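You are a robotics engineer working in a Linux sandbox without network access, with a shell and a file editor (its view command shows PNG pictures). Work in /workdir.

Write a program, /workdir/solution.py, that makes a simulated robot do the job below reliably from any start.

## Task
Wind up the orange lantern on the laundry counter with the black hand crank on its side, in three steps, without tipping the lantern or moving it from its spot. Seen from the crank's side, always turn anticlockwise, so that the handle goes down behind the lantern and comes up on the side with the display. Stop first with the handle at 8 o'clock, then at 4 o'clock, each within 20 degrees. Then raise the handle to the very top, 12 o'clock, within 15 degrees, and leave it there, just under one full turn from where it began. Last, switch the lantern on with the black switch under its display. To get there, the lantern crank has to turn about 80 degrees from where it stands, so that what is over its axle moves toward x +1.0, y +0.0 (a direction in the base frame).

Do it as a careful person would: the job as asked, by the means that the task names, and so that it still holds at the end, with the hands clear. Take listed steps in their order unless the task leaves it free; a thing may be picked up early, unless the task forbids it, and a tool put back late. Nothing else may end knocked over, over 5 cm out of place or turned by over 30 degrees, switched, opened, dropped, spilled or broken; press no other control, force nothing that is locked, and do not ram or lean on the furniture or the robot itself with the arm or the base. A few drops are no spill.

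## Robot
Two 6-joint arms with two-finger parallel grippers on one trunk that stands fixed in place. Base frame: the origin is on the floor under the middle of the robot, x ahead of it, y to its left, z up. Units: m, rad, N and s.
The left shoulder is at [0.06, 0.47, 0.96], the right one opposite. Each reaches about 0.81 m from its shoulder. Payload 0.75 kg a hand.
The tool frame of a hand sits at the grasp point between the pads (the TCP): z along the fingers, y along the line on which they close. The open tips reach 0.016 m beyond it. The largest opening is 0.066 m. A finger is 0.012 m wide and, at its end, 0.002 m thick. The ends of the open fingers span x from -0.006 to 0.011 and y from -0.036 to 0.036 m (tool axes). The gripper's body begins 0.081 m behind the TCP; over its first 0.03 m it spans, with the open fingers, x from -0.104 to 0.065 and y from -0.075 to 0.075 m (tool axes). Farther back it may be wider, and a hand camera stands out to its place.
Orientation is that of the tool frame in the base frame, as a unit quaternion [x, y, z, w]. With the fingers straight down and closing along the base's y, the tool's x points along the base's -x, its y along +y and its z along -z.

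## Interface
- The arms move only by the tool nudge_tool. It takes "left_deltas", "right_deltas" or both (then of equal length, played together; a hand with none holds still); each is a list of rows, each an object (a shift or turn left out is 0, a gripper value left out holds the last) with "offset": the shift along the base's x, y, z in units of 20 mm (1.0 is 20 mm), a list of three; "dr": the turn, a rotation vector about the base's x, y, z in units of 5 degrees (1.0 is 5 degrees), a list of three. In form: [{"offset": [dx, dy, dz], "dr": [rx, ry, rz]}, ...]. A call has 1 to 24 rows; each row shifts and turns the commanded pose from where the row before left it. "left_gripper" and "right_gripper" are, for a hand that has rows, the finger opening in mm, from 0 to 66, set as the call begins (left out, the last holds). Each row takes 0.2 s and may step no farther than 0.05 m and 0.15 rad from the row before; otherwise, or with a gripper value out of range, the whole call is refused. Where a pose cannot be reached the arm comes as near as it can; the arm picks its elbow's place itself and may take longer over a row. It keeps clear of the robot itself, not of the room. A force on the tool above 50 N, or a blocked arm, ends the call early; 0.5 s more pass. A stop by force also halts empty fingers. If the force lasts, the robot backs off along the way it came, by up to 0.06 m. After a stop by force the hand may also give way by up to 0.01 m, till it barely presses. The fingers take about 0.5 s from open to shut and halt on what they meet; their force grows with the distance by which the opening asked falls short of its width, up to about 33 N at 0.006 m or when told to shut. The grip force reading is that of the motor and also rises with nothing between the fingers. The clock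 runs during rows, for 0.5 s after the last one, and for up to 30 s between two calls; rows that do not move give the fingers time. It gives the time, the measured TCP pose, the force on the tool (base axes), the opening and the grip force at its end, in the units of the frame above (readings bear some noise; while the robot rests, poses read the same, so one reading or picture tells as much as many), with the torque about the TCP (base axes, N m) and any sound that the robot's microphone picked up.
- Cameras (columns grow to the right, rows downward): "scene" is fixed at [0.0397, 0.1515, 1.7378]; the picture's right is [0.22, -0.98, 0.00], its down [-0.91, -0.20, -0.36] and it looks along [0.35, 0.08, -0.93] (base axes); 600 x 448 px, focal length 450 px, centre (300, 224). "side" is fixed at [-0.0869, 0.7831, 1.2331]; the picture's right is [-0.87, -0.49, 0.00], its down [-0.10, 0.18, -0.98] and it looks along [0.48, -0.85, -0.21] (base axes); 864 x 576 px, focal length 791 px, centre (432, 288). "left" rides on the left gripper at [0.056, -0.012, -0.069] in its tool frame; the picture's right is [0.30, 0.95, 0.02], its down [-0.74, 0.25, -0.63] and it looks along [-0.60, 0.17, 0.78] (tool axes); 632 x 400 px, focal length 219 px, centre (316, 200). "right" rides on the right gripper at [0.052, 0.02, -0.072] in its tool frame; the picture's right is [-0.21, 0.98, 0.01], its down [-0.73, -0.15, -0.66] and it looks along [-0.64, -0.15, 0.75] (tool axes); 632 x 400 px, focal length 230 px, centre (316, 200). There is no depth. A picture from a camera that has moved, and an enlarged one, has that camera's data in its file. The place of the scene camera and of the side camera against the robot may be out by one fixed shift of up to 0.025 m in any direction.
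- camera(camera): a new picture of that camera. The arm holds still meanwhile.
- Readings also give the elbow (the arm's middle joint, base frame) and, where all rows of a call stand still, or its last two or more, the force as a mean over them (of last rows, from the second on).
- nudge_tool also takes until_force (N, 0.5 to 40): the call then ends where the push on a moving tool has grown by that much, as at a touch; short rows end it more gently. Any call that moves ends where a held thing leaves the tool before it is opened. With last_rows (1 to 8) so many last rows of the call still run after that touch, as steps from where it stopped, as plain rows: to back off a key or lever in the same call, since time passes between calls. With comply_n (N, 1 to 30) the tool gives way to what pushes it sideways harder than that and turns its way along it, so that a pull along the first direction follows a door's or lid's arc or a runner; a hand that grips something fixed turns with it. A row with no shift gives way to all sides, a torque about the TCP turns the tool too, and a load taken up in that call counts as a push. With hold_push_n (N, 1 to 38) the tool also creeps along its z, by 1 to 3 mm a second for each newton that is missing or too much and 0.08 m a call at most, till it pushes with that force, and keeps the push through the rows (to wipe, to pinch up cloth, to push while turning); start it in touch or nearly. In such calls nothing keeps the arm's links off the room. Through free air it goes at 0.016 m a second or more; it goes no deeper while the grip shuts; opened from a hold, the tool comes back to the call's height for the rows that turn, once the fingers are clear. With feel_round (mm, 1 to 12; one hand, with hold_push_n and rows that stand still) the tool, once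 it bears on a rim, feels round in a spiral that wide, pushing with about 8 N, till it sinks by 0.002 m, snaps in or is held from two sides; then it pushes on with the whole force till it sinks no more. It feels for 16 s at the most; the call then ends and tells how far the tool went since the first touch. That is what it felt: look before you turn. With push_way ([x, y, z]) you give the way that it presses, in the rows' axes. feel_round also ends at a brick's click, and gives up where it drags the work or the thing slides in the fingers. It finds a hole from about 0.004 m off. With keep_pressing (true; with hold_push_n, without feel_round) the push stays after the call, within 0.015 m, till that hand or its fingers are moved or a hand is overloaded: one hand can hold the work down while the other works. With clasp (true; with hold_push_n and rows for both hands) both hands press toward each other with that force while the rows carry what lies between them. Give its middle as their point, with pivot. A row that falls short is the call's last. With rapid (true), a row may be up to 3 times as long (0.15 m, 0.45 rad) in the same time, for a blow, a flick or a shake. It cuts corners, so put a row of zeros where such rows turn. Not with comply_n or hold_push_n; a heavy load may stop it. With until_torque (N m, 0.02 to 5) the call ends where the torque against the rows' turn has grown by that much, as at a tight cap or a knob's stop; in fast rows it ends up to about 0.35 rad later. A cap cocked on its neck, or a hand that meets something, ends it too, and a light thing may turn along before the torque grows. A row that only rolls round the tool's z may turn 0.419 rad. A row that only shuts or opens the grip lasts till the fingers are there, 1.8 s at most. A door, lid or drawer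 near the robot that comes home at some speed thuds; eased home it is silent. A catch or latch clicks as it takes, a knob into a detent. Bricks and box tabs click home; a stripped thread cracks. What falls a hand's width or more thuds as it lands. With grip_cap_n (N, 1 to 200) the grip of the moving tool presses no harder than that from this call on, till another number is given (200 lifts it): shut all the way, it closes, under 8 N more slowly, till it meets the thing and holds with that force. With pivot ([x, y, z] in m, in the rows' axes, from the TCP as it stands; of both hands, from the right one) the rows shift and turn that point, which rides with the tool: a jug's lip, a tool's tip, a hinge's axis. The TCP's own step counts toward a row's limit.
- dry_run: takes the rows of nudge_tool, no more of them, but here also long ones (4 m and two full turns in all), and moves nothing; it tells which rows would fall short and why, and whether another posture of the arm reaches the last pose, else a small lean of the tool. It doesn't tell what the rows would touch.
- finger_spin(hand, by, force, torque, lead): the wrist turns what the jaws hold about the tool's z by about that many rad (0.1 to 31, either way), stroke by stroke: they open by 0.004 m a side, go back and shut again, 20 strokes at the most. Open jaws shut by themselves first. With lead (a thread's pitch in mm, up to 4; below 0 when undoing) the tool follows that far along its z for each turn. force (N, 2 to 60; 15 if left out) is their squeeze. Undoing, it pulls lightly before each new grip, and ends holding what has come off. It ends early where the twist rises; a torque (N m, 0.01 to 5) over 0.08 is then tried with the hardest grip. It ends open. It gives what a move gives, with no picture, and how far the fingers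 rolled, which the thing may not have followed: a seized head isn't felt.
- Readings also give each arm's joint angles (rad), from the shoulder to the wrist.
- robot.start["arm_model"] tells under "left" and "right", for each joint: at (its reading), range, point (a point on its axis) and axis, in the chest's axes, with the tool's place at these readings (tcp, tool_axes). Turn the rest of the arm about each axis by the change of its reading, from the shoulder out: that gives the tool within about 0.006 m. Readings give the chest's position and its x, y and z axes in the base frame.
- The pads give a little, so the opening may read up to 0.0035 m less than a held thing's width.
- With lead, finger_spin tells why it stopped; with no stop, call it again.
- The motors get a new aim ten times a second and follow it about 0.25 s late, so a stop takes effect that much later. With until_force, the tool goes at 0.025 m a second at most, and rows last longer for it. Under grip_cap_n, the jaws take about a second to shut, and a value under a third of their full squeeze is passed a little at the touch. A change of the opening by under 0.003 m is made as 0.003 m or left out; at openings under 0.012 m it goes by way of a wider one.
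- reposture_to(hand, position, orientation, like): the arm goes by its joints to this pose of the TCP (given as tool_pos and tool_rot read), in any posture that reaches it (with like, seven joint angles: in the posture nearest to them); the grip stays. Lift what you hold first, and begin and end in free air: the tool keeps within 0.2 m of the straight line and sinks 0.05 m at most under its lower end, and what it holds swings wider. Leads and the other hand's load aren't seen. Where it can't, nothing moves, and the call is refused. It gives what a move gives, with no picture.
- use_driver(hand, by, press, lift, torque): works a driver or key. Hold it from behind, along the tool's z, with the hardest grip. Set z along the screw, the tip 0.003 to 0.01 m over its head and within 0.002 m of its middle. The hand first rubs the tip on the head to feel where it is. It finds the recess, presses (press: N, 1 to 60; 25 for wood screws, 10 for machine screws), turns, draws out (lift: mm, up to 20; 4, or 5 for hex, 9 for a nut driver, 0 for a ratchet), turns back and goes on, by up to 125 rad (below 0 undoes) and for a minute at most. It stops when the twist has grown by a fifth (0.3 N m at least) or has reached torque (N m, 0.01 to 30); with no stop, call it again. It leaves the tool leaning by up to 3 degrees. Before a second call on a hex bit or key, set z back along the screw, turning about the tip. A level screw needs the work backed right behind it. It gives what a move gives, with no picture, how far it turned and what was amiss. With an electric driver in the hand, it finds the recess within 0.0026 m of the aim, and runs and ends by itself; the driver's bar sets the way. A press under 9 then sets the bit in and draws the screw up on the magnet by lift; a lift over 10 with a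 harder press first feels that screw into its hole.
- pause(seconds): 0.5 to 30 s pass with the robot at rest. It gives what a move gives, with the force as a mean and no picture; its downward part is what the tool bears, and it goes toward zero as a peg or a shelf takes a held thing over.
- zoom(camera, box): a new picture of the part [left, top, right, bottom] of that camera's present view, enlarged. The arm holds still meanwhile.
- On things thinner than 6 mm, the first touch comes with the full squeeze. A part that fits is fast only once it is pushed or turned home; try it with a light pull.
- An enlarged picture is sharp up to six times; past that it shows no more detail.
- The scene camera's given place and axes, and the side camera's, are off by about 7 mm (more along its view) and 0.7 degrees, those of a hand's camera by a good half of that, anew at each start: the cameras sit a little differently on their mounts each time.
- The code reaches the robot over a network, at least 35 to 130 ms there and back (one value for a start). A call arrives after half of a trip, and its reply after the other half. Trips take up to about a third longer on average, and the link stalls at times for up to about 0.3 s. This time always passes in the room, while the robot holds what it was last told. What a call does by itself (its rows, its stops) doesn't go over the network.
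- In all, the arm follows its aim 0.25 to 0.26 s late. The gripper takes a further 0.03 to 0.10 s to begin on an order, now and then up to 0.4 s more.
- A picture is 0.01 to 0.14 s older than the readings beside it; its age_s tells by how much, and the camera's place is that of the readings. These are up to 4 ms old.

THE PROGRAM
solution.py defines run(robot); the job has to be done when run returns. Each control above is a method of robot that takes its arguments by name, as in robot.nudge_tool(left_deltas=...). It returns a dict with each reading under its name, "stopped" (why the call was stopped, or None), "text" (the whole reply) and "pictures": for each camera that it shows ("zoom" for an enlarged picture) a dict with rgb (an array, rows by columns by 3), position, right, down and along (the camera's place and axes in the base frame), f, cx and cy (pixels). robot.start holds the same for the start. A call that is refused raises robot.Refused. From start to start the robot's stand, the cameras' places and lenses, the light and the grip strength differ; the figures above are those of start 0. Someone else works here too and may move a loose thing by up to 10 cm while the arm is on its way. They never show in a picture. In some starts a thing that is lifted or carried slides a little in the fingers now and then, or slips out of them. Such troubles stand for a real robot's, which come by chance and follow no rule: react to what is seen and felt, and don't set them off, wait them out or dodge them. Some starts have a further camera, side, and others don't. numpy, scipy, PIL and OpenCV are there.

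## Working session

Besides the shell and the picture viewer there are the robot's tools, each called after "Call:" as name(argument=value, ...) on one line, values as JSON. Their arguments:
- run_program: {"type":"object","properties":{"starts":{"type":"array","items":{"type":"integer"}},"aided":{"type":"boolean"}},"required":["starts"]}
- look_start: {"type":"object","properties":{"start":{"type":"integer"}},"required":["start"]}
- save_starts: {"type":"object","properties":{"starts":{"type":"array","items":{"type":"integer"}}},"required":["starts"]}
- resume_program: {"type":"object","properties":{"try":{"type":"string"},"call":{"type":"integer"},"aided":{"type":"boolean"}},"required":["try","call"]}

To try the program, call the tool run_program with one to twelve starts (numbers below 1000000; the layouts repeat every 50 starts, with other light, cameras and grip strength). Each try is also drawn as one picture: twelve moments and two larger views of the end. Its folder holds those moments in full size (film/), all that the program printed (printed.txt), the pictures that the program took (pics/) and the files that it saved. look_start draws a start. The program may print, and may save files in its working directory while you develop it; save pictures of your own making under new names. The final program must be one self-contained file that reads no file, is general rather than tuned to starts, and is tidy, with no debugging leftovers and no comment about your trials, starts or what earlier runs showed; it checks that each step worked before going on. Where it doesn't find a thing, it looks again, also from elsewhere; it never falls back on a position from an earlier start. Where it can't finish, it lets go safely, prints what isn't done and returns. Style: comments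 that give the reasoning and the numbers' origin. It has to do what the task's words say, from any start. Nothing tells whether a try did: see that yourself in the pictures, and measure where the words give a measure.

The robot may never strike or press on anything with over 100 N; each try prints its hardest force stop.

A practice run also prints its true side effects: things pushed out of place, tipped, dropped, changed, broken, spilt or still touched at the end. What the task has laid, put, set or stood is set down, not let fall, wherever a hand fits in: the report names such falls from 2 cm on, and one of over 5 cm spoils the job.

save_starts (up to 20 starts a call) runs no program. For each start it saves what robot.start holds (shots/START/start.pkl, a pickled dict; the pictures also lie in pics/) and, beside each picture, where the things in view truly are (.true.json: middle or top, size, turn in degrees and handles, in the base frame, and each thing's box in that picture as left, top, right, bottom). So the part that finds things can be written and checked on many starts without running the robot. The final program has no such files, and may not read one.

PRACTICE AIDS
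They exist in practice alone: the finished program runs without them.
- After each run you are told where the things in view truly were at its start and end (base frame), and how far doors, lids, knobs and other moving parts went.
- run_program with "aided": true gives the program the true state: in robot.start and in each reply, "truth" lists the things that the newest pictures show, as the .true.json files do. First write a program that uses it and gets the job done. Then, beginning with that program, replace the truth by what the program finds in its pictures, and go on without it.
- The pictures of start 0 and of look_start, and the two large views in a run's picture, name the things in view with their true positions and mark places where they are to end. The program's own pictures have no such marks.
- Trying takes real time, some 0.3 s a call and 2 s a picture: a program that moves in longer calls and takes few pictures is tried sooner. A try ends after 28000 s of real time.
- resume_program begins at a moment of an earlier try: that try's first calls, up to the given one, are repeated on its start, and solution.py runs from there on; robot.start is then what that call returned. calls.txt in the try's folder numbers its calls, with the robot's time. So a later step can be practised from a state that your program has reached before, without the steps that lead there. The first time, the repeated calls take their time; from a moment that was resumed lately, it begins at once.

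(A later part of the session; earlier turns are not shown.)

```bash
cd /workdir && cat src/a_geom.py src/b_shapes.py src/d_arm.py src/z_dev.py; cat mk.sh mkfinal.py ov.py t.sh ed.py
```

```text
"""Winds up the lantern by its crank in three steps, then switches it on.

A model of the lantern is fitted to the edges in the pictures, first from afar and then from the
hands, which also corrects the arms' readings. The right hand holds the lantern down by its cap.
The left hand turns the handle grip by grip, looks after each where it is, and presses the switch.
"""
from functools import lru_cache
from itertools import product

import cv2
import numpy as np
from scipy.linalg import block_diag
from scipy.optimize import least_squares
from scipy.spatial import ConvexHull
from scipy.spatial.distance import cdist
from scipy.spatial.transform import Rotation

EX, EY, UP = np.eye(3)
DEG = np.pi / 180

# The task's three stops, by their hour, as angles anticlockwise from 12 o'clock.
STOPS = {8: 120 * DEG, 4: 240 * DEG, 12: 360 * DEG}


def rot(vector):
    return cv2.Rodrigues(np.asarray(vector, float))[0]


def rotvec(matrix):
    return Rotation.from_matrix(matrix).as_rotvec()


def unit(v):
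    return v / np.linalg.norm(v)


def variances(*deviations):
    return np.diag(np.square(np.hstack(deviations)))


class Trouble(Exception):
    """A step could not be done."""


class Pose:
    """A rigid placement; pose(points) maps points from its own axes into its parent's."""

    def __init__(self, p=(0, 0, 0), R=np.eye(3)):
        self.p, self.R = np.array(p, float), np.array(R, float)

    def __call__(self, points):
        return np.asarray(points) @ self.R.T + self.p

    def __matmul__(self, other):
        return Pose(self(other.p), self.R @ other.R)

    def inv(self):
        return Pose(-self.R.T @ self.p, self.R.T)

    def shifted(self, by):
        return Pose(self.p + by, self.R)

    def backed(self, distance):
        """A tool pose drawn back along its fingers."""
        return self.shifted(-distance * self.R[:, 2])

    def toward(self, other, share):
        turn = rot(share * rotvec(other.R @ self.R.T))
        return Pose(self.p + share * (other.p - self.p), turn @ self.R)

    def gap(self, other):
        return np.linalg.norm(other.p - self.p), np.linalg.norm(rotvec(other.R @ self.R.T))


# ---------------------------------------------------------------- shapes

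BLACK, ORANGE, PALE, ANY, HAND = range(5)


class Solid:
    """A convex part of one colour."""

    def __init__(self, colour, *points):
        hull = ConvexHull(np.vstack(points))
        self.colour, self.points = colour, hull.points[hull.vertices]
        planes = np.unique(hull.equations.round(6), axis=0)
        self.normals, self.offsets = planes[:, :3], planes[:, 3]

    def distance(self, points):
        """A lower bound on each point's distance from the part, below 0 inside it."""
        return (points @ self.normals.T + self.offsets).max(-1)

    def entry(self, origin, rays):
        """How far along each ray the part begins, inf where the ray misses it."""
        slope = rays @ self.normals.T + 1e-12
        t = -(self.normals @ origin + self.offsets) / slope
        near, far = np.where(slope < 0, t, 0).max(1), np.where(slope > 0, t, np.inf).min(1)
        return np.where(near < far, near, np.inf)


def block(xs, ys, zs):
    return np.array([[x, y, z] for x in xs for y in ys for z in zs])


def rings(radius, heights, count=32):
    t = np.arange(count) * 2 * np.pi / count
    return np.vstack([np.c_[radius * np.cos(t), radius * np.sin(t), np.full(count, z)] for z in heights])


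def roller(radius, ys):
    return rings(radius, ys, 16)[:, [0, 2, 1]]


def rounded_square(half, corner, heights):
    centres = block((corner - half, half - corner), (corner - half, half - corner), (0,))
    return np.vstack([rings(corner, heights, 16) + centre for centre in centres])


# The lantern's own axes: origin under the middle of its foot, x to its back, y out along the
# crank's axle, z up. The sizes are measured on the lantern. The crank's angle counts from
# 12 o'clock, anticlockwise as seen from the crank's side, which is a positive turn about y.
AXLE_HEIGHT, CRANK_RADIUS, HANDLE_RADIUS, LANTERN_HEIGHT = 0.080, 0.045, 0.009, 0.222
ROCKER_PIVOT, ROCKER_THROW = np.array([-0.048, 0, 0.045]), 10 * DEG
FOOT = Solid(BLACK, rings(0.0547, (0,)), rings(0.056, (0.0013, 0.0114)), rings(0.0525, (0.0149,)))
BODY = Solid(ORANGE, rounded_square(0.045, 0.0225, (0.0149, 0.1275)), rounded_square(0.042, 0.0195, (0.1306,)))
GLOBE = Solid(PALE, rings(0.040, (0.1306, 0.200)))
CAP = Solid(ORANGE, rings(0.050, (0.200, 0.208)), rings(0.0205, (LANTERN_HEIGHT,)))
DISPLAY = Solid(PALE, block((-0.0455, -0.045), (-0.025, 0.025), (0.079, 0.101)))
LEVER = Solid(BLACK, block((-0.0074, 0.0074), (0.0475, 0.055), (-0.0074, 0.054)))
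HANDLE = Solid(BLACK, np.vstack([roller(HANDLE_RADIUS, (0.055, 0.086)), roller(0.0077, (0.087,))]) + CRANK_RADIUS * UP)
CRANK = LEVER, HANDLE
ROCKER = Solid(BLACK, block((-0.0045, 0.0045), (-0.0087, 0.0087), (-0.0133, 0.0133)))

# One finger in the tool's axes, with y counted outward from its pad, measured on the gripper.
WEDGE = Solid(BLACK, block((-0.0025, 0.0083), (0, 0.0008), (0.0155,)),
              block((-0.026, 0.022), (0.0063, 0.031), (-0.0535,)))
KNUCKLE = Solid(HAND, roller(0.0135, (0.004, 0.031)) + [0.018, 0, -0.045],
                block((-0.026, 0.023), (0.005, 0.032), (-0.068, -0.054)))


class Lantern:
    """Where the lantern stands, and the angles of its crank and its rocker switch."""

    def __init__(self, pose, crank, rocker=-ROCKER_THROW):
        self.pose, self.crank, self.rocker = pose, crank, rocker

    def changed(self, step):
        """Shifted by step[:3], turned at axle height by step[3:6], its crank by step[6]."""
        R = rot(step[3:6]) @ self.pose.R
        p = self.pose(AXLE_HEIGHT * UP) + step[:3] - AXLE_HEIGHT * R[:, 2]
        return type(self)(Pose(p, R), self.crank + step[6], self.rocker)

    def parts(self):
        crank = self.pose @ Pose(AXLE_HEIGHT * UP, rot(self.crank * EY))
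        rocker = self.pose @ Pose(ROCKER_PIVOT, rot(self.rocker * EY))
        housing = [(solid, self.pose) for solid in (FOOT, BODY, GLOBE, CAP, DISPLAY)]
        return housing + [(LEVER, crank), (HANDLE, crank), (ROCKER, rocker)]


class LanternCap(Lantern):
    """The lantern's cap alone, which looks the same whichever way the lantern faces."""

    def parts(self):
        return [(CAP, self.pose)]


class Fingers:
    """A hand's two fingers, at a tool pose and an opening."""

    def __init__(self, pose, opening):
        self.pose, self.opening = pose, opening

    def changed(self, step):
        return Fingers(self.pose.shifted(step), self.opening)

    def parts(self):
        sides = [self.pose @ Pose(side * self.opening / 2 * EY, np.diag([1, side, 1])) for side in (-1, 1)]
        return [(solid, side) for side in sides for solid in (WEDGE, KNUCKLE)]


# ---------------------------------------------------------------- arms

class Chain:
    """An arm as waist, shoulder and elbow with a ball wrist; its sizes come from the arm model."""

    AXES = UP, EY, EY, UP, EY, UP
    STIFFNESS = np.array([190, 210, 380, 80, 120, 12])  # N m/rad: motor torque read over lag behind the aim

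    def __init__(self, start, hand, tool):
        model = start["arm_model"][hand]
        joints = [0, 1, 3, 4, 5, 6]  # the model's third joint is fixed
        shoulder, elbow, wrist = np.array(model["point"])[[1, 3, 5]]
        self.lengths = np.linalg.norm(np.diff([shoulder, elbow, wrist, model["tcp"]], axis=0), axis=1)
        self.shoulder = start["chest position"] + shoulder @ np.array(start["chest axes"])
        self.limits = np.array(model["range"])[joints]
        # Here shoulder and elbow count from the straight arm, which is not where they read zero.
        self.limits[1:3] += (self.angles(tool) - np.array(model["at"])[joints])[1:3, None]

    def spare_reach(self, tool):
        return self.lengths[:2].sum() - np.linalg.norm(tool.backed(self.lengths[2]).p - self.shoulder)

    def angles(self, tool):
        upper, fore, hand = self.lengths
        wrist = tool.backed(hand).p - self.shoulder
        waist = np.arctan2(wrist[1], wrist[0])
        elbow = np.arccos(np.clip((wrist @ wrist - upper ** 2 - fore ** 2) / (2 * upper * fore), -1, 1))
        lean = np.arctan2(np.hypot(*wrist[:2]), wrist[2])
        shoulder = lean - np.arctan2(fore * np.sin(elbow), upper + fore * np.cos(elbow))
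        R = (rot(waist * UP) @ rot((shoulder + elbow) * EY)).T @ tool.R
        return np.array([waist, shoulder, elbow, np.arctan2(R[1, 2], R[0, 2]),
                         np.arccos(np.clip(R[2, 2], -1, 1)), np.arctan2(R[2, 1], -R[2, 0])])

    def frames(self, angles):
        """Each joint's frame, and last the tool's."""
        frames, (upper, fore, hand) = [Pose(self.shoulder)], self.lengths
        for angle, axis, length in zip(angles, self.AXES, (0, 0, upper, fore, 0, 0)):
            frames.append(frames[-1] @ Pose(length * UP, rot(angle * axis)))
        return frames[1:] + [frames[-1] @ Pose(hand * UP)]

    def tool(self, angles):
        return self.frames(angles)[-1]

    def leverage(self, angles):
        """The matrix from the force and the torque that the tool gives to the torques in the joints."""
        *joints, tool = self.frames(angles)
        axes = np.array([joint.R @ axis for joint, axis in zip(joints, self.AXES)])
        return np.hstack([np.cross(axes, [tool.p - joint.p for joint in joints]), axes])


class Arm:
    """One arm, moved in true poses. error is what the pictures tell about its readings: six joint
    offsets, then the tool's shift and turn twice over (a lasting part and the play of the moment)."""

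    # A joint's friction leaves it off its aim (LAG, rad) and shows in the force reading (DRAG, N m), as
    # measured in free air. Row 0 holds after turning back, row 1 after turning on. Each free move refines them.
    LAG = np.array([[3, 36, 18, 5, 5, 6], [-2, 3, 2, -1, -5, 1]]) / 1000
    LAG_SCATTER = np.array([6, 20, 12, 5, 5, 5]) / 1000
    DRAG = np.array([[-0.6, -3.0, -1.9, -0.25, -0.3, 0], [0.4, 2.2, 1.8, 0.25, 0.3, 0]])

    def __init__(self, robot, hand):
        self.robot, self.hand, self.reply = robot, hand, robot.start
        self.reading = self.read()
        self.chain = Chain(robot.start, hand, self.reading)
        # Rows count from the commanded pose, under which the resting arm has sagged by about 7 mm.
        self.aim = self.chain.tool(self.chain.angles(self.reading) - [0, 0.013, 0.007, 0, -0.003, 0])
        self.error, self.sounds = np.zeros(18), ""
        self.lag, self.drag = self.LAG.copy(), self.DRAG.copy()
        self.way, self.sliding = np.zeros(6, int), np.zeros(6, bool)

    def read(self):
        turn = Rotation.from_quat(self.reply[self.hand + "_tool_rot"])
        return Pose(self.reply[self.hand + "_tool_pos"], turn.as_matrix())

    @property
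    def opening(self):
        return self.reply[self.hand + "_opening"]

    @property
    def felt(self):
        return np.array(self.reply[self.hand + "_contact_force"])

    @staticmethod
    def mount(error):
        return Pose(error[6:9] + error[12:15], rot(error[9:12] + error[15:]))

    def pose(self, change=0):
        error = self.error + change
        return self.chain.tool(self.chain.angles(self.reading) + error[:6]) @ self.mount(error)

    def angles_to_read(self, pose):
        return self.chain.angles(pose @ self.mount(self.error).inv()) - self.error[:6]

    def resting_aim(self):
        """The aim under which the arm stays where it is and pushes on nothing."""
        return self.chain.tool(self.chain.angles(self.reading) - self.lag.mean(0))

    def send(self, aims, **options):
        """Commands one row for each aim. False where the robot ended the move by itself."""
        for first in range(0, len(aims), 24):
            rows = []
            for aim in aims[first:first + 24]:
                rows.append({"offset": ((aim.p - self.aim.p) / 0.02).tolist(),
                             "dr": (rotvec(aim.R @ self.aim.R.T) / (5 * DEG)).tolist()})
                self.aim = aim
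            self.reply = self.robot.nudge_tool(**{self.hand + "_deltas": rows}, **options)
            self.reading = self.read()
            self.sounds += str(self.reply.get("heard", ""))
            fell_short = any(words in self.reply["text"] for words in ("now the measured", "out of reach"))
            if self.reply["stopped"] or fell_short:
                self.aim = self.resting_aim()
                return False
        return True

    def grip(self, opening, rows=3):
        self.send([self.aim] * rows, **{self.hand + "_gripper": 1000 * opening})

    def follow(self, path, speed=0.1, loads=None):
        """Moves through true poses at up to speed (m/s), each joint aimed ahead by its friction. In
        contact, the path begins where the tool is, and loads gives a force and a torque for each pose."""
        aims, before = [self.aim], self.angles_to_read(path[0] if loads else self.pose())
        began = self.chain.angles(self.reading)
        for index in range(bool(loads), len(path)):
            angles = self.angles_to_read(path[index])
            turning = abs(angles - before) > (0.0005 if loads else 0.004)
            self.way, before = np.where(turning, angles > before, self.way), np.where(turning, angles, before)
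            lead = -self.lag[self.way, range(6)]
            if loads:
                leverage = self.chain.leverage(angles)
                lead += leverage @ loads[index] / Chain.STIFFNESS
                # The robot gives up an aim that lies 0.1 m from the tool.
                lead /= max(1, np.linalg.norm(lead @ leverage[:, :3]) / 0.09)
            last, aim = aims[-1], self.chain.tool(angles + lead)
            shift, turn = last.gap(aim)
            count = int(max(shift / (0.2 * speed), turn / min(0.14, 2 * speed))) + 1
            aims += [last.toward(aim, (k + 1) / count) for k in range(count)]
        if not self.send(aims[1:] + ([] if loads else aims[-1:])):
            return False
        self.sliding = (self.chain.angles(self.reading) - began) * (2 * self.way - 1) > 0.008
        return bool(loads) or self.arrived()

    def arrived(self):
        """Whether a free move has ended where it should. What is left over refines the friction's figures
        and the aim, which the robot doesn't report and which is only added up from the rows."""
        angles, now = self.chain.angles(self.reading), (self.way, range(6))
        implied = self.chain.tool(angles - self.lag[now])
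        shift, turn = implied.gap(self.aim)
        if shift > 0.02 or turn > 3 * DEG:  # twice what friction explains
            self.aim = implied
            return False
        excess = np.clip(angles - self.chain.angles(self.aim) - self.LAG[now], -self.LAG_SCATTER, self.LAG_SCATTER)
        self.lag[now] += 0.4 * (self.LAG[now] + excess - self.lag[now])
        self.aim = self.aim.toward(self.chain.tool(angles - self.lag[now]), 0.4)
        if self.sliding[1:3].all():
            spread = np.linalg.inv(self.chain.leverage(angles))[:3, :3]
            self.drag[self.way[:3], range(3)] += 0.3 * np.clip(np.linalg.solve(spread, self.force()[0]), -1, 1)
        return True

    def force(self):
        """The force that the tool gives, and its covariance. A joint's friction is known
        to about a quarter while the joint slides, and not at all while it sticks."""
        spread = np.linalg.inv(self.chain.leverage(self.chain.angles(self.reading)))[:3]
        friction = self.drag[self.way, range(6)]
        doubt = variances(np.where(self.sliding, 0.25, 1) * friction)
        return -spread @ friction - self.felt, spread @ doubt @ spread.T

    def settle(self, pose):
        """Short corrections in free air until the tool is at the pose."""
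        for _ in range(5):
            shift, turn = self.pose().gap(pose)
            if shift < 0.002 and turn < 2 * DEG:
                return
            self.follow([pose], speed=0.06)

    def relax(self):
        """Takes the push off, so that the hand stays where it is when it lets go."""
        self.send([self.aim.toward(self.resting_aim(), share) for share in (0.25, 0.5, 0.75, 1)])


# ---- development wrapper
import pickle,traceback,time
np.set_printoptions(precision=1,suppress=True,linewidth=200)
_run=run;LOG=[];TR={};LINES=[];STAT=dict(tilt=0,back=0,top=0,shift=0,yaw=0)
def say(*a): LINES.append(' '.join(map(str,a)))
def tr():
    L=TR.get('wind-up lantern')
    if not L: return ''
    L0=TR.setdefault('first',L);d=(np.subtract(L['centre'],L0['centre'])*1000).round().astype(int);c=TR.get('lantern crank',{}).get('now',0)
    STAT.update(tilt=max(STAT['tilt'],L['tilt']),top=max(STAT['top'],c),shift=max(STAT['shift'],int(np.hypot(*d[:2]))),yaw=max(STAT['yaw'],abs(L['yaw']-L0['yaw'])));STAT['back']=round(max(STAT['back'],STAT['top']-c),1)
    return '|| crank %s sw %s d%s yaw %+.0f tilt %s'%(c,TR.get('lantern switch',{}).get('now'),d[:2],L['yaw']-L0['yaw'],L['tilt'])
class Spy:
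    def __init__(s,r):
        s._r=r;s.start=r.start;s.Refused=r.Refused
        for t in r.start.get('truth',[]): TR[t['name']]=t
    def __getattr__(s,n):
        f=getattr(s._r,n)
        def g(**k):
            o=f(**k)
            for t in o.get('truth',[]): TR[t['name']]=t
            x={k:v for k,v in o.items() if k not in s.start and 'allow' not in k and 'mean' not in k and k not in('stops so far','taken') and 'times;' not in k and 'still pressing' not in k}
            if x or o['stopped']: say('NOTE',o['stopped'],x)
            STAT['t']=o.get('time_s',STAT.get('t'));return o
        return g
_send=Arm.send
def send(s,aims,**k):
    r=_send(s,aims,**k);o=s.reply;g=getattr(s,'goal',None);e=''
    if g is not None: e='err %s %s'%((s.pose().p-g.p)*1000,rotvec(s.pose().R@g.R.T)/DEG)
    say('%5.1f'%o['time_s'],s.hand[0],len(aims),k or '',e,'F',np.round(o[s.hand+'_contact_force']).astype(int),'w',o[s.hand+'_opening'],tr())
    LOG.append(dict(hand=s.hand,kw=k,cmd=(s.aim.p,s.aim.R),way=s.way.copy(),lag=s.lag.copy(),o={k:v for k,v in o.items() if k!='pictures'}));return r
Arm.send=send
_follow=Arm.follow
def follow(s,path,*a,**k): s.goal=path[-1];return _follow(s,path,*a,**k)
Arm.follow=follow
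_match=match
def match(view,guess,doubt,trials,covers=(),*a,**k):
    r=_match(view,guess,doubt,trials,covers,*a,**k);f=r[0];n=sum('pic' in e for e in LOG)
    LOG.append(dict(pic=view.picture,cam=(view.pose.p,view.pose.R),guess=(guess.pose.p,guess.pose.R,guess.crank,guess.rocker),doubt=doubt,trials=trials,covers=[(s is WEDGE,p.p,p.R) for s,p in covers],truth=dict(TR),px=f.outline.pixels,w=f.weight,step=f.step))
    say('   pic',n,'q%.2f n%d'%(f.quality,len(f.weight)),f.step[:3]*1000,f.step[3:]/DEG,'crank %.1f'%(f.thing.crank/DEG),'sup %.2f %d'%f.support(LEVER,HANDLE),'chi %.0f'%(f.step[:6]@np.linalg.solve(doubt[:6,:6],f.step[:6])),tr());return r
_wbc=with_best_crank
def with_best_crank(*a):
    f=_wbc(*a);say('#   sweep q%.2f'%f.quality,'crank %.1f'%(f.thing.crank/DEG),'sup %.2f %d'%f.support(LEVER,HANDLE),tr());return f
def run(robot):
    try: _run(Spy(robot))
    except Exception: print(traceback.format_exc()[-700:])
    print(STAT,tr(),[l[:90] for l in LINES if l.startswith(('NOTE','# LOOK')) and 'click' not in l][:4],[l[2:32] for l in LINES if l.startswith('# pressed')]);open('trace.txt','w').write('\n'.join(LINES)+'\n');pickle.dump(LOG,open('log.pkl','wb'))
#!/bin/sh
cat src/[a-y]_*.py $1 src/z_dev.py > solution.py; python -c "import solution"
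import glob,re
s=''.join(open(f).read() for f in sorted(glob.glob('src/[a-y]_*.py')))
s=re.sub(r'(?m)^ *say\(.*\n','',s)
s=s.replace("                    best[1].ease = ease\n","")
i=s.index("\n    def support(");j=s.index("\n\nclass Matcher")
s=s[:i]+s[j:]
open('solution.py','w').write(s)

HOLDING_FORCE=19.0
Job.hold_harder=lambda s:None
#!/bin/sh
# compact stroke trace
python - "$@" 2>/dev/null <<'P'
import sys,re,glob
L=open(glob.glob(f'runs/{sys.argv[1]}/trace.txt')[0]).read().split('\n')
def tidy(s): return re.sub(' +',' ',s.replace('sw -10.0 ','').replace('|| crank','c').replace(' tilt 0',''))
for i,l in enumerate(L):
    if l.startswith('# g '): print(' g',l[4:],re.search(r'q\S+ n\d+',L[i-1]).group(0),end='')
    elif l.startswith(('# slid','# seat')): print(' ',tidy(l[2:].split('||')[0]),end='')
    elif l.startswith('#   sweep'): print(' ',tidy(re.sub(r'sup \S+ \d+','',l[4:])),end='')
    elif l.startswith(('STROKE','NOTE','#')): print('\n'+tidy(l[:200]),end='')
    elif 'aimed' in l:
        p=L[i-1];print('\n'+tidy(re.sub(r' est \S+','',l).replace('aimed ','').replace('turned','t').replace('rolled','ro')+' '+p[p.find(' w 0'):]),end='')
print()
P
def sub(f,a,b):
    f='src/'+f;s=open(f).read(); assert s.count(a)==1,(f,a,s.count(a)); open(f,'w').write(s.replace(a,b))
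def between(f,a,b,new):
    f='src/'+f;s=open(f).read();i=s.index(a);j=s.index(b,i) if b else len(s);open(f,'w').write(s[:i]+new+s[j:])
```

```bash
cd /workdir && cat src/c_vision.py
```

```text
# ---------------------------------------------------------------- seeing

def ramp(x, zero, one):
    return np.clip((x - zero) / (one - zero), 0, 1)


class View:
    """A picture with its camera, prepared for asking where the edges of a thing may lie."""

    def __init__(self, picture, scale=1.0):
        axes = np.column_stack([picture[key] for key in ("right", "down", "along")])
        self.picture, self.pose = picture, Pose(picture["position"], Rotation.from_matrix(axes).as_matrix())
        self.f = picture["f"] * scale
        self.centre = np.array([picture["cx"], picture["cy"]]) * scale - 0.5
        rgb = cv2.resize(np.asarray(picture["rgb"], np.float32), None, fx=scale, fy=scale, interpolation=cv2.INTER_AREA)
        # Exposure differs between cameras, so brightness counts against the picture's light parts.
        rgb = cv2.GaussianBlur(rgb, (0, 0), 0.8) / np.float32(max(np.percentile(rgb.max(2), 90), 1))
        self.rgb, self.size = rgb, np.array(rgb.shape[1::-1])
        red, green, blue = np.moveaxis(rgb + 0.02, 2, 0)
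        value, warmth = rgb.max(2), 1 - blue / red
        # Glare turns the orange into a pale yellow, so the brighter it is the less tint it needs.
        orange = ramp(warmth + 0.25 * ramp(value, 0.6, 1), 0.3, 0.5)
        orange *= ramp(green / red, 1.05, 0.95) * ramp(value, 0.08, 0.2)
        black = ramp(value, 0.65, 0.35) * (1 - ramp(warmth, 0.45, 0.7) * ramp(value, 0.15, 0.35))
        pale = ramp(abs(warmth), 0.6, 0.4) * ramp(value, 0.15, 0.35)
        self.colours = np.dstack([black, orange, pale, np.ones_like(value)])
        # Orange on wood differs more in tint than in brightness, so tint counts threefold.
        light, total = rgb.mean(2), red + green + blue + 0.15
        level = cv2.dilate(light, np.ones((7, 7))) + 0.08
        layers = np.dstack([light, 3 * (red - green) / total, 3 * (green - blue) / total])
        gx, gy = (cv2.Sobel(layers, -1, *order, scale=1 / 8) for order in ((1, 0), (0, 1)))
        gx[..., 0] /= level
        gy[..., 0] /= level
        self.tensor = np.dstack([(gx * gx).sum(2), (gx * gy).sum(2), (gy * gy).sum(2)])

    def project(self, points):
        local = self.pose.inv()(points)
        return self.centre + self.f * local[..., :2] / np.maximum(local[..., 2:], 1e-3)

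    def rays(self, pixels):
        flat = (pixels - self.centre) / self.f
        return np.c_[flat, np.ones(len(flat))] @ self.pose.R.T

    def evidence(self, pixels, normals, inside, outside):
        """For a grid of pixels: how like an edge with that normal and those two colours it looks
        there (0 to 1), and the bare contrast across it."""
        def sample(image, at):
            return cv2.remap(image, at.astype(np.float32), None, cv2.INTER_LINEAR, borderMode=cv2.BORDER_CONSTANT)

        def colour(step, kind):
            colours = sample(self.colours, pixels + step * normals)
            return np.take_along_axis(colours, np.reshape(kind, (-1, 1, 1)), 2)[..., 0]

        xx, xy, yy = np.moveaxis(sample(self.tensor, pixels), 2, 0)
        nx, ny = normals[..., 0], normals[..., 1]
        across = np.maximum(xx * nx * nx + 2 * xy * nx * ny + yy * ny * ny, 1e-12)
        edge = across / (across + 0.03 ** 2) * np.exp(-np.maximum(xx + yy - across, 0) / across / 0.2)
        return edge * colour(-2, inside) * colour(2, outside), np.sqrt(across)


def counter_corner(view, spot):
    """The pose of the counter's front left corner, near a spot on it. Its two edges are the
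    lines, square to each other, across which the wood's warm tint drops the most."""
    xs, ys = np.arange(-0.24, 0.36, 0.002), np.arange(0.24, -0.36, -0.002)
    grid = np.dstack([*np.meshgrid(xs, ys), np.zeros((len(ys), len(xs)))])
    red, blue = view.rgb[..., 0], view.rgb[..., 2]
    warmth, found = (red - blue) / (red + 0.4), []
    for heading in np.arange(-12, 12.1, 0.5) * DEG:
        room = Pose(spot, rot(heading * UP))
        pixels = view.project(room(grid)).astype(np.float32)
        plan = cv2.remap(warmth, pixels, None, cv2.INTER_LINEAR, borderMode=cv2.BORDER_REPLICATE)
        front, left = (np.gradient(strip[80:, :90].mean(0)) for strip in (plan, plan.T))
        found.append((front.max() + left.max(), room @ Pose([xs[front.argmax()], ys[left.argmax()], 0])))
    return max(found, key=lambda entry: entry[0])[1]


def first_hit(view, parts, pixels):
    """The index of the part that is seen at each pixel, len(parts) where there is none."""
    rays = view.rays(pixels)
    depths = [solid.entry(pose.inv()(view.pose.p), rays @ pose.R) for solid, pose in parts]
    return np.argmin(depths + [np.full(len(rays), 1e9)], axis=0)


class Outline:
    """Points along the colour borders that a thing should show in a view."""

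    def __init__(self, view, thing, covers=(), spacing=3.0):
        parts = thing.parts()
        owner, points, normals = [np.zeros(0, int)], [np.zeros((0, 3))], [np.zeros((0, 2))]
        for index, (solid, pose) in enumerate(parts):
            corners = pose(solid.points)
            corners = corners[view.pose.inv()(corners)[:, 2] > 0.01]
            if solid.colour == HAND or len(corners) < 3:
                continue
            flat = view.project(corners)
            hull = cv2.convexHull(flat.astype(np.float32), returnPoints=False)[:, 0]
            after = np.roll(hull, -1)
            sides = flat[after] - flat[hull]
            lengths = np.linalg.norm(sides, axis=1)
            along = np.arange(0, lengths.sum() - 1e-6, spacing)
            marks = np.interp(along, np.r_[0, lengths.cumsum()], np.arange(len(hull) + 1))
            side, share = marks.astype(int), marks[:, None] % 1
            owner.append(np.full(len(side), index))
            points.append(corners[hull[side]] * (1 - share) + corners[after[side]] * share)
            normals.append(sides[side, ::-1] * [1, -1] / lengths[side, None])
        owner, points, normals = map(np.concatenate, (owner, points, normals))
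        pixels = view.project(points)
        keep = np.all((pixels > 3) & (pixels < view.size - 4), axis=1)
        owner, points, normals, pixels = owner[keep], points[keep], normals[keep], pixels[keep]
        seen = parts + list(covers)
        colours = np.array([solid.colour for solid, _ in parts] + [HAND] * len(covers) + [ANY])
        outside = colours[first_hit(view, seen, pixels + 2.5 * normals)]
        keep = (first_hit(view, seen, pixels - 0.7 * normals) == owner) & (outside != colours[owner]) & (outside != HAND)
        self.owner, self.normals, self.pixels = owner[keep], normals[keep], pixels[keep]
        self.inside, self.outside = colours[self.owner], outside[keep]
        self.view, self.parts, self.points = view, parts, points[keep]

    def on(self, *solids):
        return np.array([solid in solids for solid, _ in self.parts])[self.owner]

    def slopes(self, thing, count):
        """How far each point moves along its normal, in pixels, with each of the thing's freedoms."""
        columns = []
        for step in 1e-5 * np.eye(count):
            moves = [new @ old.inv() for (_, new), (_, old) in zip(thing.changed(step).parts(), self.parts)]
            moved = np.array([move(self.points) for move in moves])[self.owner, np.arange(len(self.owner))]
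            columns.append(((self.view.project(moved) - self.pixels) * self.normals).sum(1) / 1e-5)
        return np.column_stack(columns)

    def nearest_edges(self, spread):
        """For each point: the offset of the likeliest edge along its normal, and its weight."""
        offsets = np.arange(-np.ceil(2.5 * spread) - 1, np.ceil(2.5 * spread) + 2)
        grid = self.pixels[:, None] + offsets[:, None] * self.normals[:, None]
        likeness, contrast = self.view.evidence(grid, self.normals[:, None], self.inside, self.outside)
        before, here, after = contrast[:, :-2], contrast[:, 1:-1], contrast[:, 2:]
        place = offsets[1:-1] + 0.5 * (after - before) / np.maximum(2 * here - before - after, 1e-6)
        weight = likeness[:, 1:-1] * (here >= before) * (here > after) * np.exp(-0.5 * (place / spread) ** 2)
        best = np.arange(len(weight)), weight.argmax(1)
        return place[best], weight[best]


class Fit:
    """A thing drawn onto the edges in a view by robust Gauss-Newton steps, from guess.changed(step).
    doubt is the covariance of the guess; spreads are the shrinking search widths, in pixels."""

    def __init__(self, view, guess, doubt, covers=(), step=None, spreads=(5, 4, 3, 3, 2, 2, 1.5, 1.2, 1.2)):
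        step = np.zeros(len(doubt)) if step is None else step
        prior = np.linalg.inv(doubt)
        self.thing, self.step, self.score, self.quality = guess, step, -np.inf, 0.0
        for spread in spreads:
            self.outline = Outline(view, guess.changed(step), covers)
            self.weight = np.zeros(len(self.outline.owner))
            if len(self.weight) < 20:
                return
            miss, self.weight = self.outline.nearest_edges(spread)
            slopes = self.outline.slopes(guess.changed(step), len(doubt))
            # Neighbouring points err alike, so each counts as if it were twice as unsure.
            pull = slopes.T * self.weight / (2 * spread) ** 2
            covariance = np.linalg.inv(pull @ slopes + prior)
            step = step + covariance @ (pull @ miss - prior @ step)
        self.thing, self.step, self.covariance = guess.changed(step), step, covariance
        self.quality = self.weight.mean()
        # A point that meets no edge costs a little, or the longest outline would always win.
        self.score = (self.weight - 0.15).sum() - step @ prior @ step

    def support(self, *solids):
        """The share of these parts' borders that the picture bears out, and their length in points."""
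        weight = self.weight[self.outline.on(*solids)]
        return weight.sum() / max(len(weight), 1), len(weight)


class Matcher:
    """Slides whole outlines across a view, to find where a fit should begin."""

    def __init__(self, view, reach):
        self.view, self.reach, self.maps = view, int(reach), {}
        self.grid = np.dstack(np.meshgrid(*map(np.arange, view.size))).astype(np.float32)

    def layer(self, inside, outside, sector):
        key = inside, outside, sector
        if key not in self.maps:
            normal = np.float32([np.cos(sector * np.pi / 8), np.sin(sector * np.pi / 8)])
            likeness = self.view.evidence(self.grid, normal, inside, outside)[0]
            self.maps[key] = np.pad(cv2.blur(cv2.dilate(likeness, np.ones((3, 3))), (3, 3)), self.reach)
        return self.maps[key]

    def best(self, outline):
        """The best score, and the shift in pixels that gives it."""
        width = 2 * self.reach + 1
        total = np.zeros((width, width), np.float32)
        sectors = np.round(np.arctan2(outline.normals[:, 1], outline.normals[:, 0]) * 8 / np.pi).astype(int) % 16
        for (u, v), *key in zip(outline.pixels.round().astype(int), outline.inside, outline.outside, sectors):
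            total += self.layer(*key)[v:v + width, u:u + width]
        v, u = np.unravel_index(total.argmax(), total.shape)
        return total[v, u] - 0.15 * len(sectors), np.array([u, v]) - self.reach


def match(view, guess, doubt, seeds, covers=(), reach=0.04, keep=4):
    """Fits of the lantern near a guess, the best first. Each seed is a step from the guess; its
    outline is slid up to reach (m) across a small copy of the view, and the best few are fitted in full."""
    depth = max(view.pose.inv()(guess.pose(AXLE_HEIGHT * UP))[2], 0.1)
    small = View(view.picture, min(1.0, depth / view.f / 0.002))  # 2 mm a pixel: the handle is 9 wide
    small.pose = view.pose
    matcher, found = Matcher(small, reach * small.f / depth), []
    for seed in seeds:
        score, shift = matcher.best(Outline(small, guess.changed(seed), covers, spacing=2))
        found.append((score, seed + np.r_[view.pose.R[:, :2] @ shift * depth / small.f, np.zeros(4)]))
    found.sort(key=lambda entry: -entry[0])
    fits = [Fit(view, guess, doubt, covers, step) for _, step in found[:keep]]
    return sorted(fits + [Fit(view, guess, doubt, covers)], key=lambda fit: -fit.score)


def with_best_crank(view, guess, doubt, covers, step):
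    """A fit of the lantern whose housing is found at step, with the crank tried all round."""
    def score(seed):
        outline = Outline(view, guess.changed(seed), covers)
        return (outline.nearest_edges(4)[1] - 0.2)[outline.on(*CRANK)].sum()

    seeds = sorted((np.r_[step[:6], turn] for turn in np.arange(-180, 180, 4) * DEG), key=score)[-2:]
    return max((Fit(view, guess, doubt, covers, seed) for seed in seeds + [step]), key=lambda fit: fit.score)
```

```bash
cd /workdir && ls runs | tail -12; ./t.sh '049*' | grep -n STROKE | head -14; ./t.sh '049*' | sed -n 38,70p | cut -c1-260
```

```text
043_start1126
043_start1177
043_start1213
043_start701
043_start754
043_start805
043_start912
043_start964
046_start102
047_start102
048_start102
049_start102
3:STROKE 38/110:80 e10 False
9:STROKE 38/86:55 e10 True
19:STROKE 34/50:41 e10 True
26:STROKE 34/54:49 e6 True
34:STROKE 34/50:53 e1 True
42:STROKE 42/66:7 e10 True
48:STROKE 26/26:39 e8 True
54:STROKE 26/102:39 e7 True
61:STROKE 30/114:39 e7 True
65:STROKE 38/110:32 e7 True
68:STROKE 42/106:31 e8 True
71:STROKE 46/106:31 e8 True
76:STROKE 46/102:32 e9 True
79:STROKE 50/102:31 e9 True
 32.6 t 32.9 ro 37.8 P [ 8.3 1.9 -1.2] felt [10.9 -2.2 0.1] r 46.1 a 75.5 w 0.0162 c 219.7 d[-2 -4] yaw +5 g 0.4 q0.68 n272
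 40.9 t 38.3 ro 47.5 P [ 8.1 3. -1.2] felt [ 8.7 -1.6 1.4] r 46.6 a 75.3 w 0.0157 c 225.3 d[-2 -4] yaw +5 g 0.6 q0.68 n272
 46.3 t 45.9 ro 57.5 P [ 9.2 3.8 -1.9] felt [ 8.5 -2.8 0.2] r 47.5 a 75.0 w 0.0157 c 233.2 d[-2 -4] yaw +5 g 0.8 q0.69 n272  slid [-2.9 -4. ]  sweep q0.71 crank 232.6 c 233.3 d[-2 -4] yaw +5  seat [ 0.7 1. -5.4] 
# held 18.0 -0.012 [-3.5 -6.2 17. ] gap 0.04987163827793931  seat [ 0.3 0.4 -5.1] 
STROKE 42/66:7 e10 True
 7.3 t 3.3 ro 7.8 P [8.2 0. 0. ] felt [ 9.8 -0.3 1.2] r 45.6 a 75.0 w 0.0154 c 236.8 d[-1 -4] yaw +6 g 0.7 q0.68 n268
 7.3 t 4.4 ro 12.5 P [ 9.8 0.1 -0.6] felt [ 9.6 -2.2 3.4] r 45.9 a 74.3 w 0.0151 c 238.0 d[-1 -5] yaw +7 g 1.3 q0.66 n271
 7.3 t 6.9 ro 16.1 P [11. 1.2 -2.3] felt [11.3 -1.1 0.8] r 46.7 a 73.4 w 0.0148 c 240.1 d[-1 -5] yaw +7 g 1.7 q0.67 n272  slid [-1.4 -5. ]  sweep q0.70 crank 240.2 c 240.2 d[-1 -5] yaw +7  seat [ 1. 0.2 -5.2] 
# stop 240.2436775317126 c 240.2 d[-1 -5] yaw +7
# held 18.0 0.008 [-1.3 -1.9 20.3] gap 0.057272221263921674  seat [0.6 1.1 0.3] 
STROKE 26/26:39 e8 True
 8.0 t 4.9 ro 9.5 P [9.1 0. 0. ] felt [ 8.6 -3.7 4.3] r 46.2 a 74.5 w 0.0168 c 242.8 d[-1 -6] yaw +8 g 0.9 q0.63 n339
 12.9 t 13.1 ro 18.9 P [10.3 1.9 -2.1] felt [10.7 -2.3 5.4] r 46.5 a 74.4 w 0.0168 c 251.3 d[-1 -6] yaw +8 g 0.9 q0.63 n339
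 21.1 t 21.7 ro 28.6 P [10.2 3. -4.8] felt [10.5 -2.3 3.7] r 46.6 a 74.1 w 0.0168 c 259.4 d[-1 -6] yaw +8 g 1.2 q0.64 n342
 29.7 t 30.4 ro 38.4 P [10. 4.1 -6. ] felt [11.2 -1.2 1.8] r 47.4 a 73.4 w 0.0168 c 268.4 d[ 0 -7] yaw +9 g 1.7 q0.63 n343
 38.4 t 39.4 ro 48.3 P [ 9.7 4.8 -6. ] felt [11.5 -1.4 4.9] r 47.5 a 73.3 w 0.0168 c 278.3 d[ 0 -7] yaw +9 g 1.8 q0.64 n342  slid [-1. -6.6]  sweep q0.69 crank 279.0 c 278.4 d[-1 -7] yaw +9  seat [0.7 1.6 0.6] 
STROKE 26/102:39 e7 True
 8.0 t 0.3 ro 8.7 P [8.1 0. 0. ] felt [12.2 0.7 -0. ] r 44.8 a 75.9 w 0.0168 c 278.2 d[ 0 -7] yaw +9 g 0.7 q0.63 n340
 8.3 t 7.5 ro 17.7 P [11.2 -0.3 0. ] felt [12.1 -0.1 -1. ] r 44.6 a 75.9 w 0.0168 c 285.7 d[ 0 -7] yaw +9 g 0.7 q0.63 n340
 15.5 t 14.9 ro 26.8 P [11.5 -0.3 0.5] felt [13.2 -0.7 -0.4] r 44.8 a 75.5 w 0.0168 c 293.4 d[ 0 -7] yaw +9 g 0.8 q0.62 n340
 22.9 t 23.3 ro 35.8 P [11.8 0.1 0.7] felt [13. -0.1 -0.6] r 44.6 a 75.4 w 0.0168 c 301.8 d[ 0 -7] yaw +9 g 1.0 q0.62 n340
 31.3 t 31.5 ro 44.5 P [11.6 0.1 1. ] felt [12.4 -0.2 2.1] r 44.7 a 75.4 w 0.0168 c 310.1 d[ 0 -7] yaw +9 g 0.9 q0.62 n340
 39.0 t 39.8 ro 53.0 P [11.5 0.2 -0.1] felt [12.6 0.2 -0. ] r 44.7 a 75.3 w 0.0168 c 318.2 d[ 0 -7] yaw +9 g 1.0 q0.63 n339  slid [-0.1 -7.2]  sweep q0.72 crank 318.4 c 318.3 d[ 0 -7] yaw +9  seat [1.4 1.6 0.3] 
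STROKE 30/114:39 e7 True
 8.0 t 7.5 ro 8.5 P [9.1 0. 0. ] felt [11. 2.6 -0.6] r 39.3 a 76.6 w 0.0165 c 318.6 d[ 3 -8] yaw +5 g 2.4 q0.65 n333
 15.5 t 16.2 ro 17.0 P [ 9.3 -1.3 0.3] felt [11.1 0.7 0.1] r 39.0 a 76.4 w 0.0162 c 324.5 d[ 3 -7] yaw +4 g 2.9 q0.66 n332
 24.2 t 29.1 ro 25.0 P [ 9. -1.7 0.3] felt [ 9.6 1.7 -0.9] r 36.0 a 76.8 w 0.0154 c 324.6 d[ 5 -7] yaw -1 g 4.4 q0.68 n324  slid [ 4.3 -5.9]  sweep q0.69 crank 325.1 c 324.6 d[ 5 -7] yaw -1  seat [ 0.9 -1.7 0.8] 
STROKE 38/110:32 e7 True
 8.0 t 8.1 ro 8.5 P [9. 0. 0.] felt [ 7.6 -1.6 0.7] r 40.1 a 75.6 w 0.016 c 324.7 d[ 7 -7] yaw -4 g 2.4 q0.66 n321
 16.1 t 16.3 ro 16.6 P [ 9. 0.8 -0.3] felt [7.8 0.4 0.2] r 37.8 a 75.6 w 0.0154 c 324.7 d[ 8 -7] yaw -9 g 3.4 q0.67 n321  slid [ 7.7 -6.4]  sweep q0.68 crank 325.6 c 324.8 d[ 8 -7] yaw -9  seat [ 0.2 -3.6 0.9] 
STROKE 42/106:31 e8 True
 8.0 t 9.4 ro 8.1 P [9. 0. 0.] felt [ 8.8 1.3 -0.4] r 40.7 a 74.7 w 0.0154 c 324.7 d[10 -8] yaw -12 g 1.3 q0.69 n323
 17.4 t 17.3 ro 15.7 P [ 8.4 -0.7 0.2] felt [7.4 1.9 0.4] r 38.3 a 74.9 w 0.0146 c 324.8 d[11 -8] yaw -15 g 1.9 q0.69 n319  slid [ 9.6 -6.4]  sweep q0.61 crank 325.5 c 324.8 d[11 -8] yaw -15  seat [ 0.1 -4.4 1. ] 
```

```bash
cd /workdir && cat > g4.py <<'E'
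import pickle,glob,sys,numpy as np
for d in sorted(sum([glob.glob('runs/'+p) for p in sys.argv[1:]],[])):
    try: L=pickle.load(open(d+'/log.pkl','rb'))
    except Exception as e: continue
    rows=[];held=False
    for e in L:
        if 'hand' in e and e['hand']=='right' and e['o']['right_contact_force'][2]>17: held=True
        if 'pic' in e and held and e['truth'].get('wind-up lantern'):
            T=e['truth']['wind-up lantern'];p,R,c,_=e['guess']
            rows.append([np.degrees(np.arctan2(R[1,0],R[0,0])),T['yaw'],*(p[:2]*1000),*(np.array(T['centre'][:2])*1000)])
    if not rows: continue
    r=np.array(rows);r-=r[0];r[:,:2]=(r[:,:2]+180)%360-180
    ey=r[:,0]-r[:,1];ep=np.hypot(r[:,2]-r[:,4],r[:,3]-r[:,5])
    print(d[5:],len(r),'yaw err max %.1f end %.1f | true max %.0f end %.0f | pos err max %.0f end %.0f'%(abs(ey).max(),ey[-1],abs(r[:,1]).max(),r[-1,1],ep.max(),ep[-1]))
E
python g4.py '037*' '038*' '039*' '043*' '046*' '047*' '048*' '049*'
```

```text
037_start13 5 yaw err max 0.7 end -0.0 | true max 8 end 8 | pos err max 2 end 1
037_start18 3 yaw err max 0.1 end 0.1 | true max 0 end 0 | pos err max 3 end 3
037_start28 3 yaw err max 0.6 end -0.6 | true max 0 end 0 | pos err max 3 end 3
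037_start7 3 yaw err max 0.2 end -0.2 | true max 0 end 0 | pos err max 2 end 2
037_start8 3 yaw err max 0.2 end 0.2 | true max 0 end 0 | pos err max 3 end 3
037_start9 3 yaw err max 0.4 end 0.4 | true max 0 end 0 | pos err max 1 end 1
038_start13 41 yaw err max 2.3 end -1.5 | true max 9 end -4 | pos err max 4 end 2
038_start28 21 yaw err max 1.3 end -1.0 | true max 1 end 1 | pos err max 8 end 8
038_start59 22 yaw err max 1.0 end 0.6 | true max 1 end 1 | pos err max 7 end 6
038_start63 71 yaw err max 42.0 end -1.3 | true max 14 end -11 | pos err max 102 end 1
038_start7 22 yaw err max 1.4 end 0.9 | true max 2 end 2 | pos err max 4 end 3
038_start9 32 yaw err max 3.0 end 0.9 | true max 6 end -1 | pos err max 8 end 4
039_start3 17 yaw err max 1.0 end 0.3 | true max 1 end 0 | pos err max 6 end 3
039_start63 49 yaw err max 3.8 end -2.4 | true max 14 end -6 | pos err max 4 end 1
039_start7 20 yaw err max 1.4 end 0.7 | true max 2 end 2 | pos err max 5 end 4
039_start9 22 yaw err max 1.9 end 0.7 | true max 3 end 2 | pos err max 8 end 4
043_start1018 17 yaw err max 0.6 end 0.5 | true max 0 end 0 | pos err max 3 end 3
043_start102 68 yaw err max 96.7 end -5.8 | true max 44 end 44 | pos err max 84 end 6
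043_start1072 37 yaw err max 41.1 end 0.6 | true max 8 end -8 | pos err max 24 end 1
043_start1126 30 yaw err max 1.8 end -1.8 | true max 0 end 0 | pos err max 6 end 3
043_start1177 35 yaw err max 1.0 end -1.0 | true max 1 end 1 | pos err max 4 end 4
043_start1213 51 yaw err max 4.9 end -2.8 | true max 13 end -4 | pos err max 6 end 1
043_start701 13 yaw err max 0.9 end -0.9 | true max 0 end 0 | pos err max 12 end 11
043_start754 24 yaw err max 1.5 end -0.3 | true max 5 end 5 | pos err max 3 end 1
043_start805 34 yaw err max 1.3 end -0.3 | true max 1 end 1 | pos err max 6 end 6
043_start912 25 yaw err max 1.7 end -1.7 | true max 1 end 1 | pos err max 4 end 3
043_start964 13 yaw err max 1.4 end -0.9 | true max 0 end 0 | pos err max 7 end 6
046_start102 35 yaw err max 4.0 end 1.9 | true max 3 end -2 | pos err max 6 end 2
047_start102 13 yaw err max 1.4 end 0.4 | true max 1 end 0 | pos err max 3 end 2
048_start102 10 yaw err max 4.2 end 2.5 | true max 7 end -6 | pos err max 30 end 30
049_start102 265 yaw err max 79.8 end 9.5 | true max 159 end -151 | pos err max 126 end 3
```

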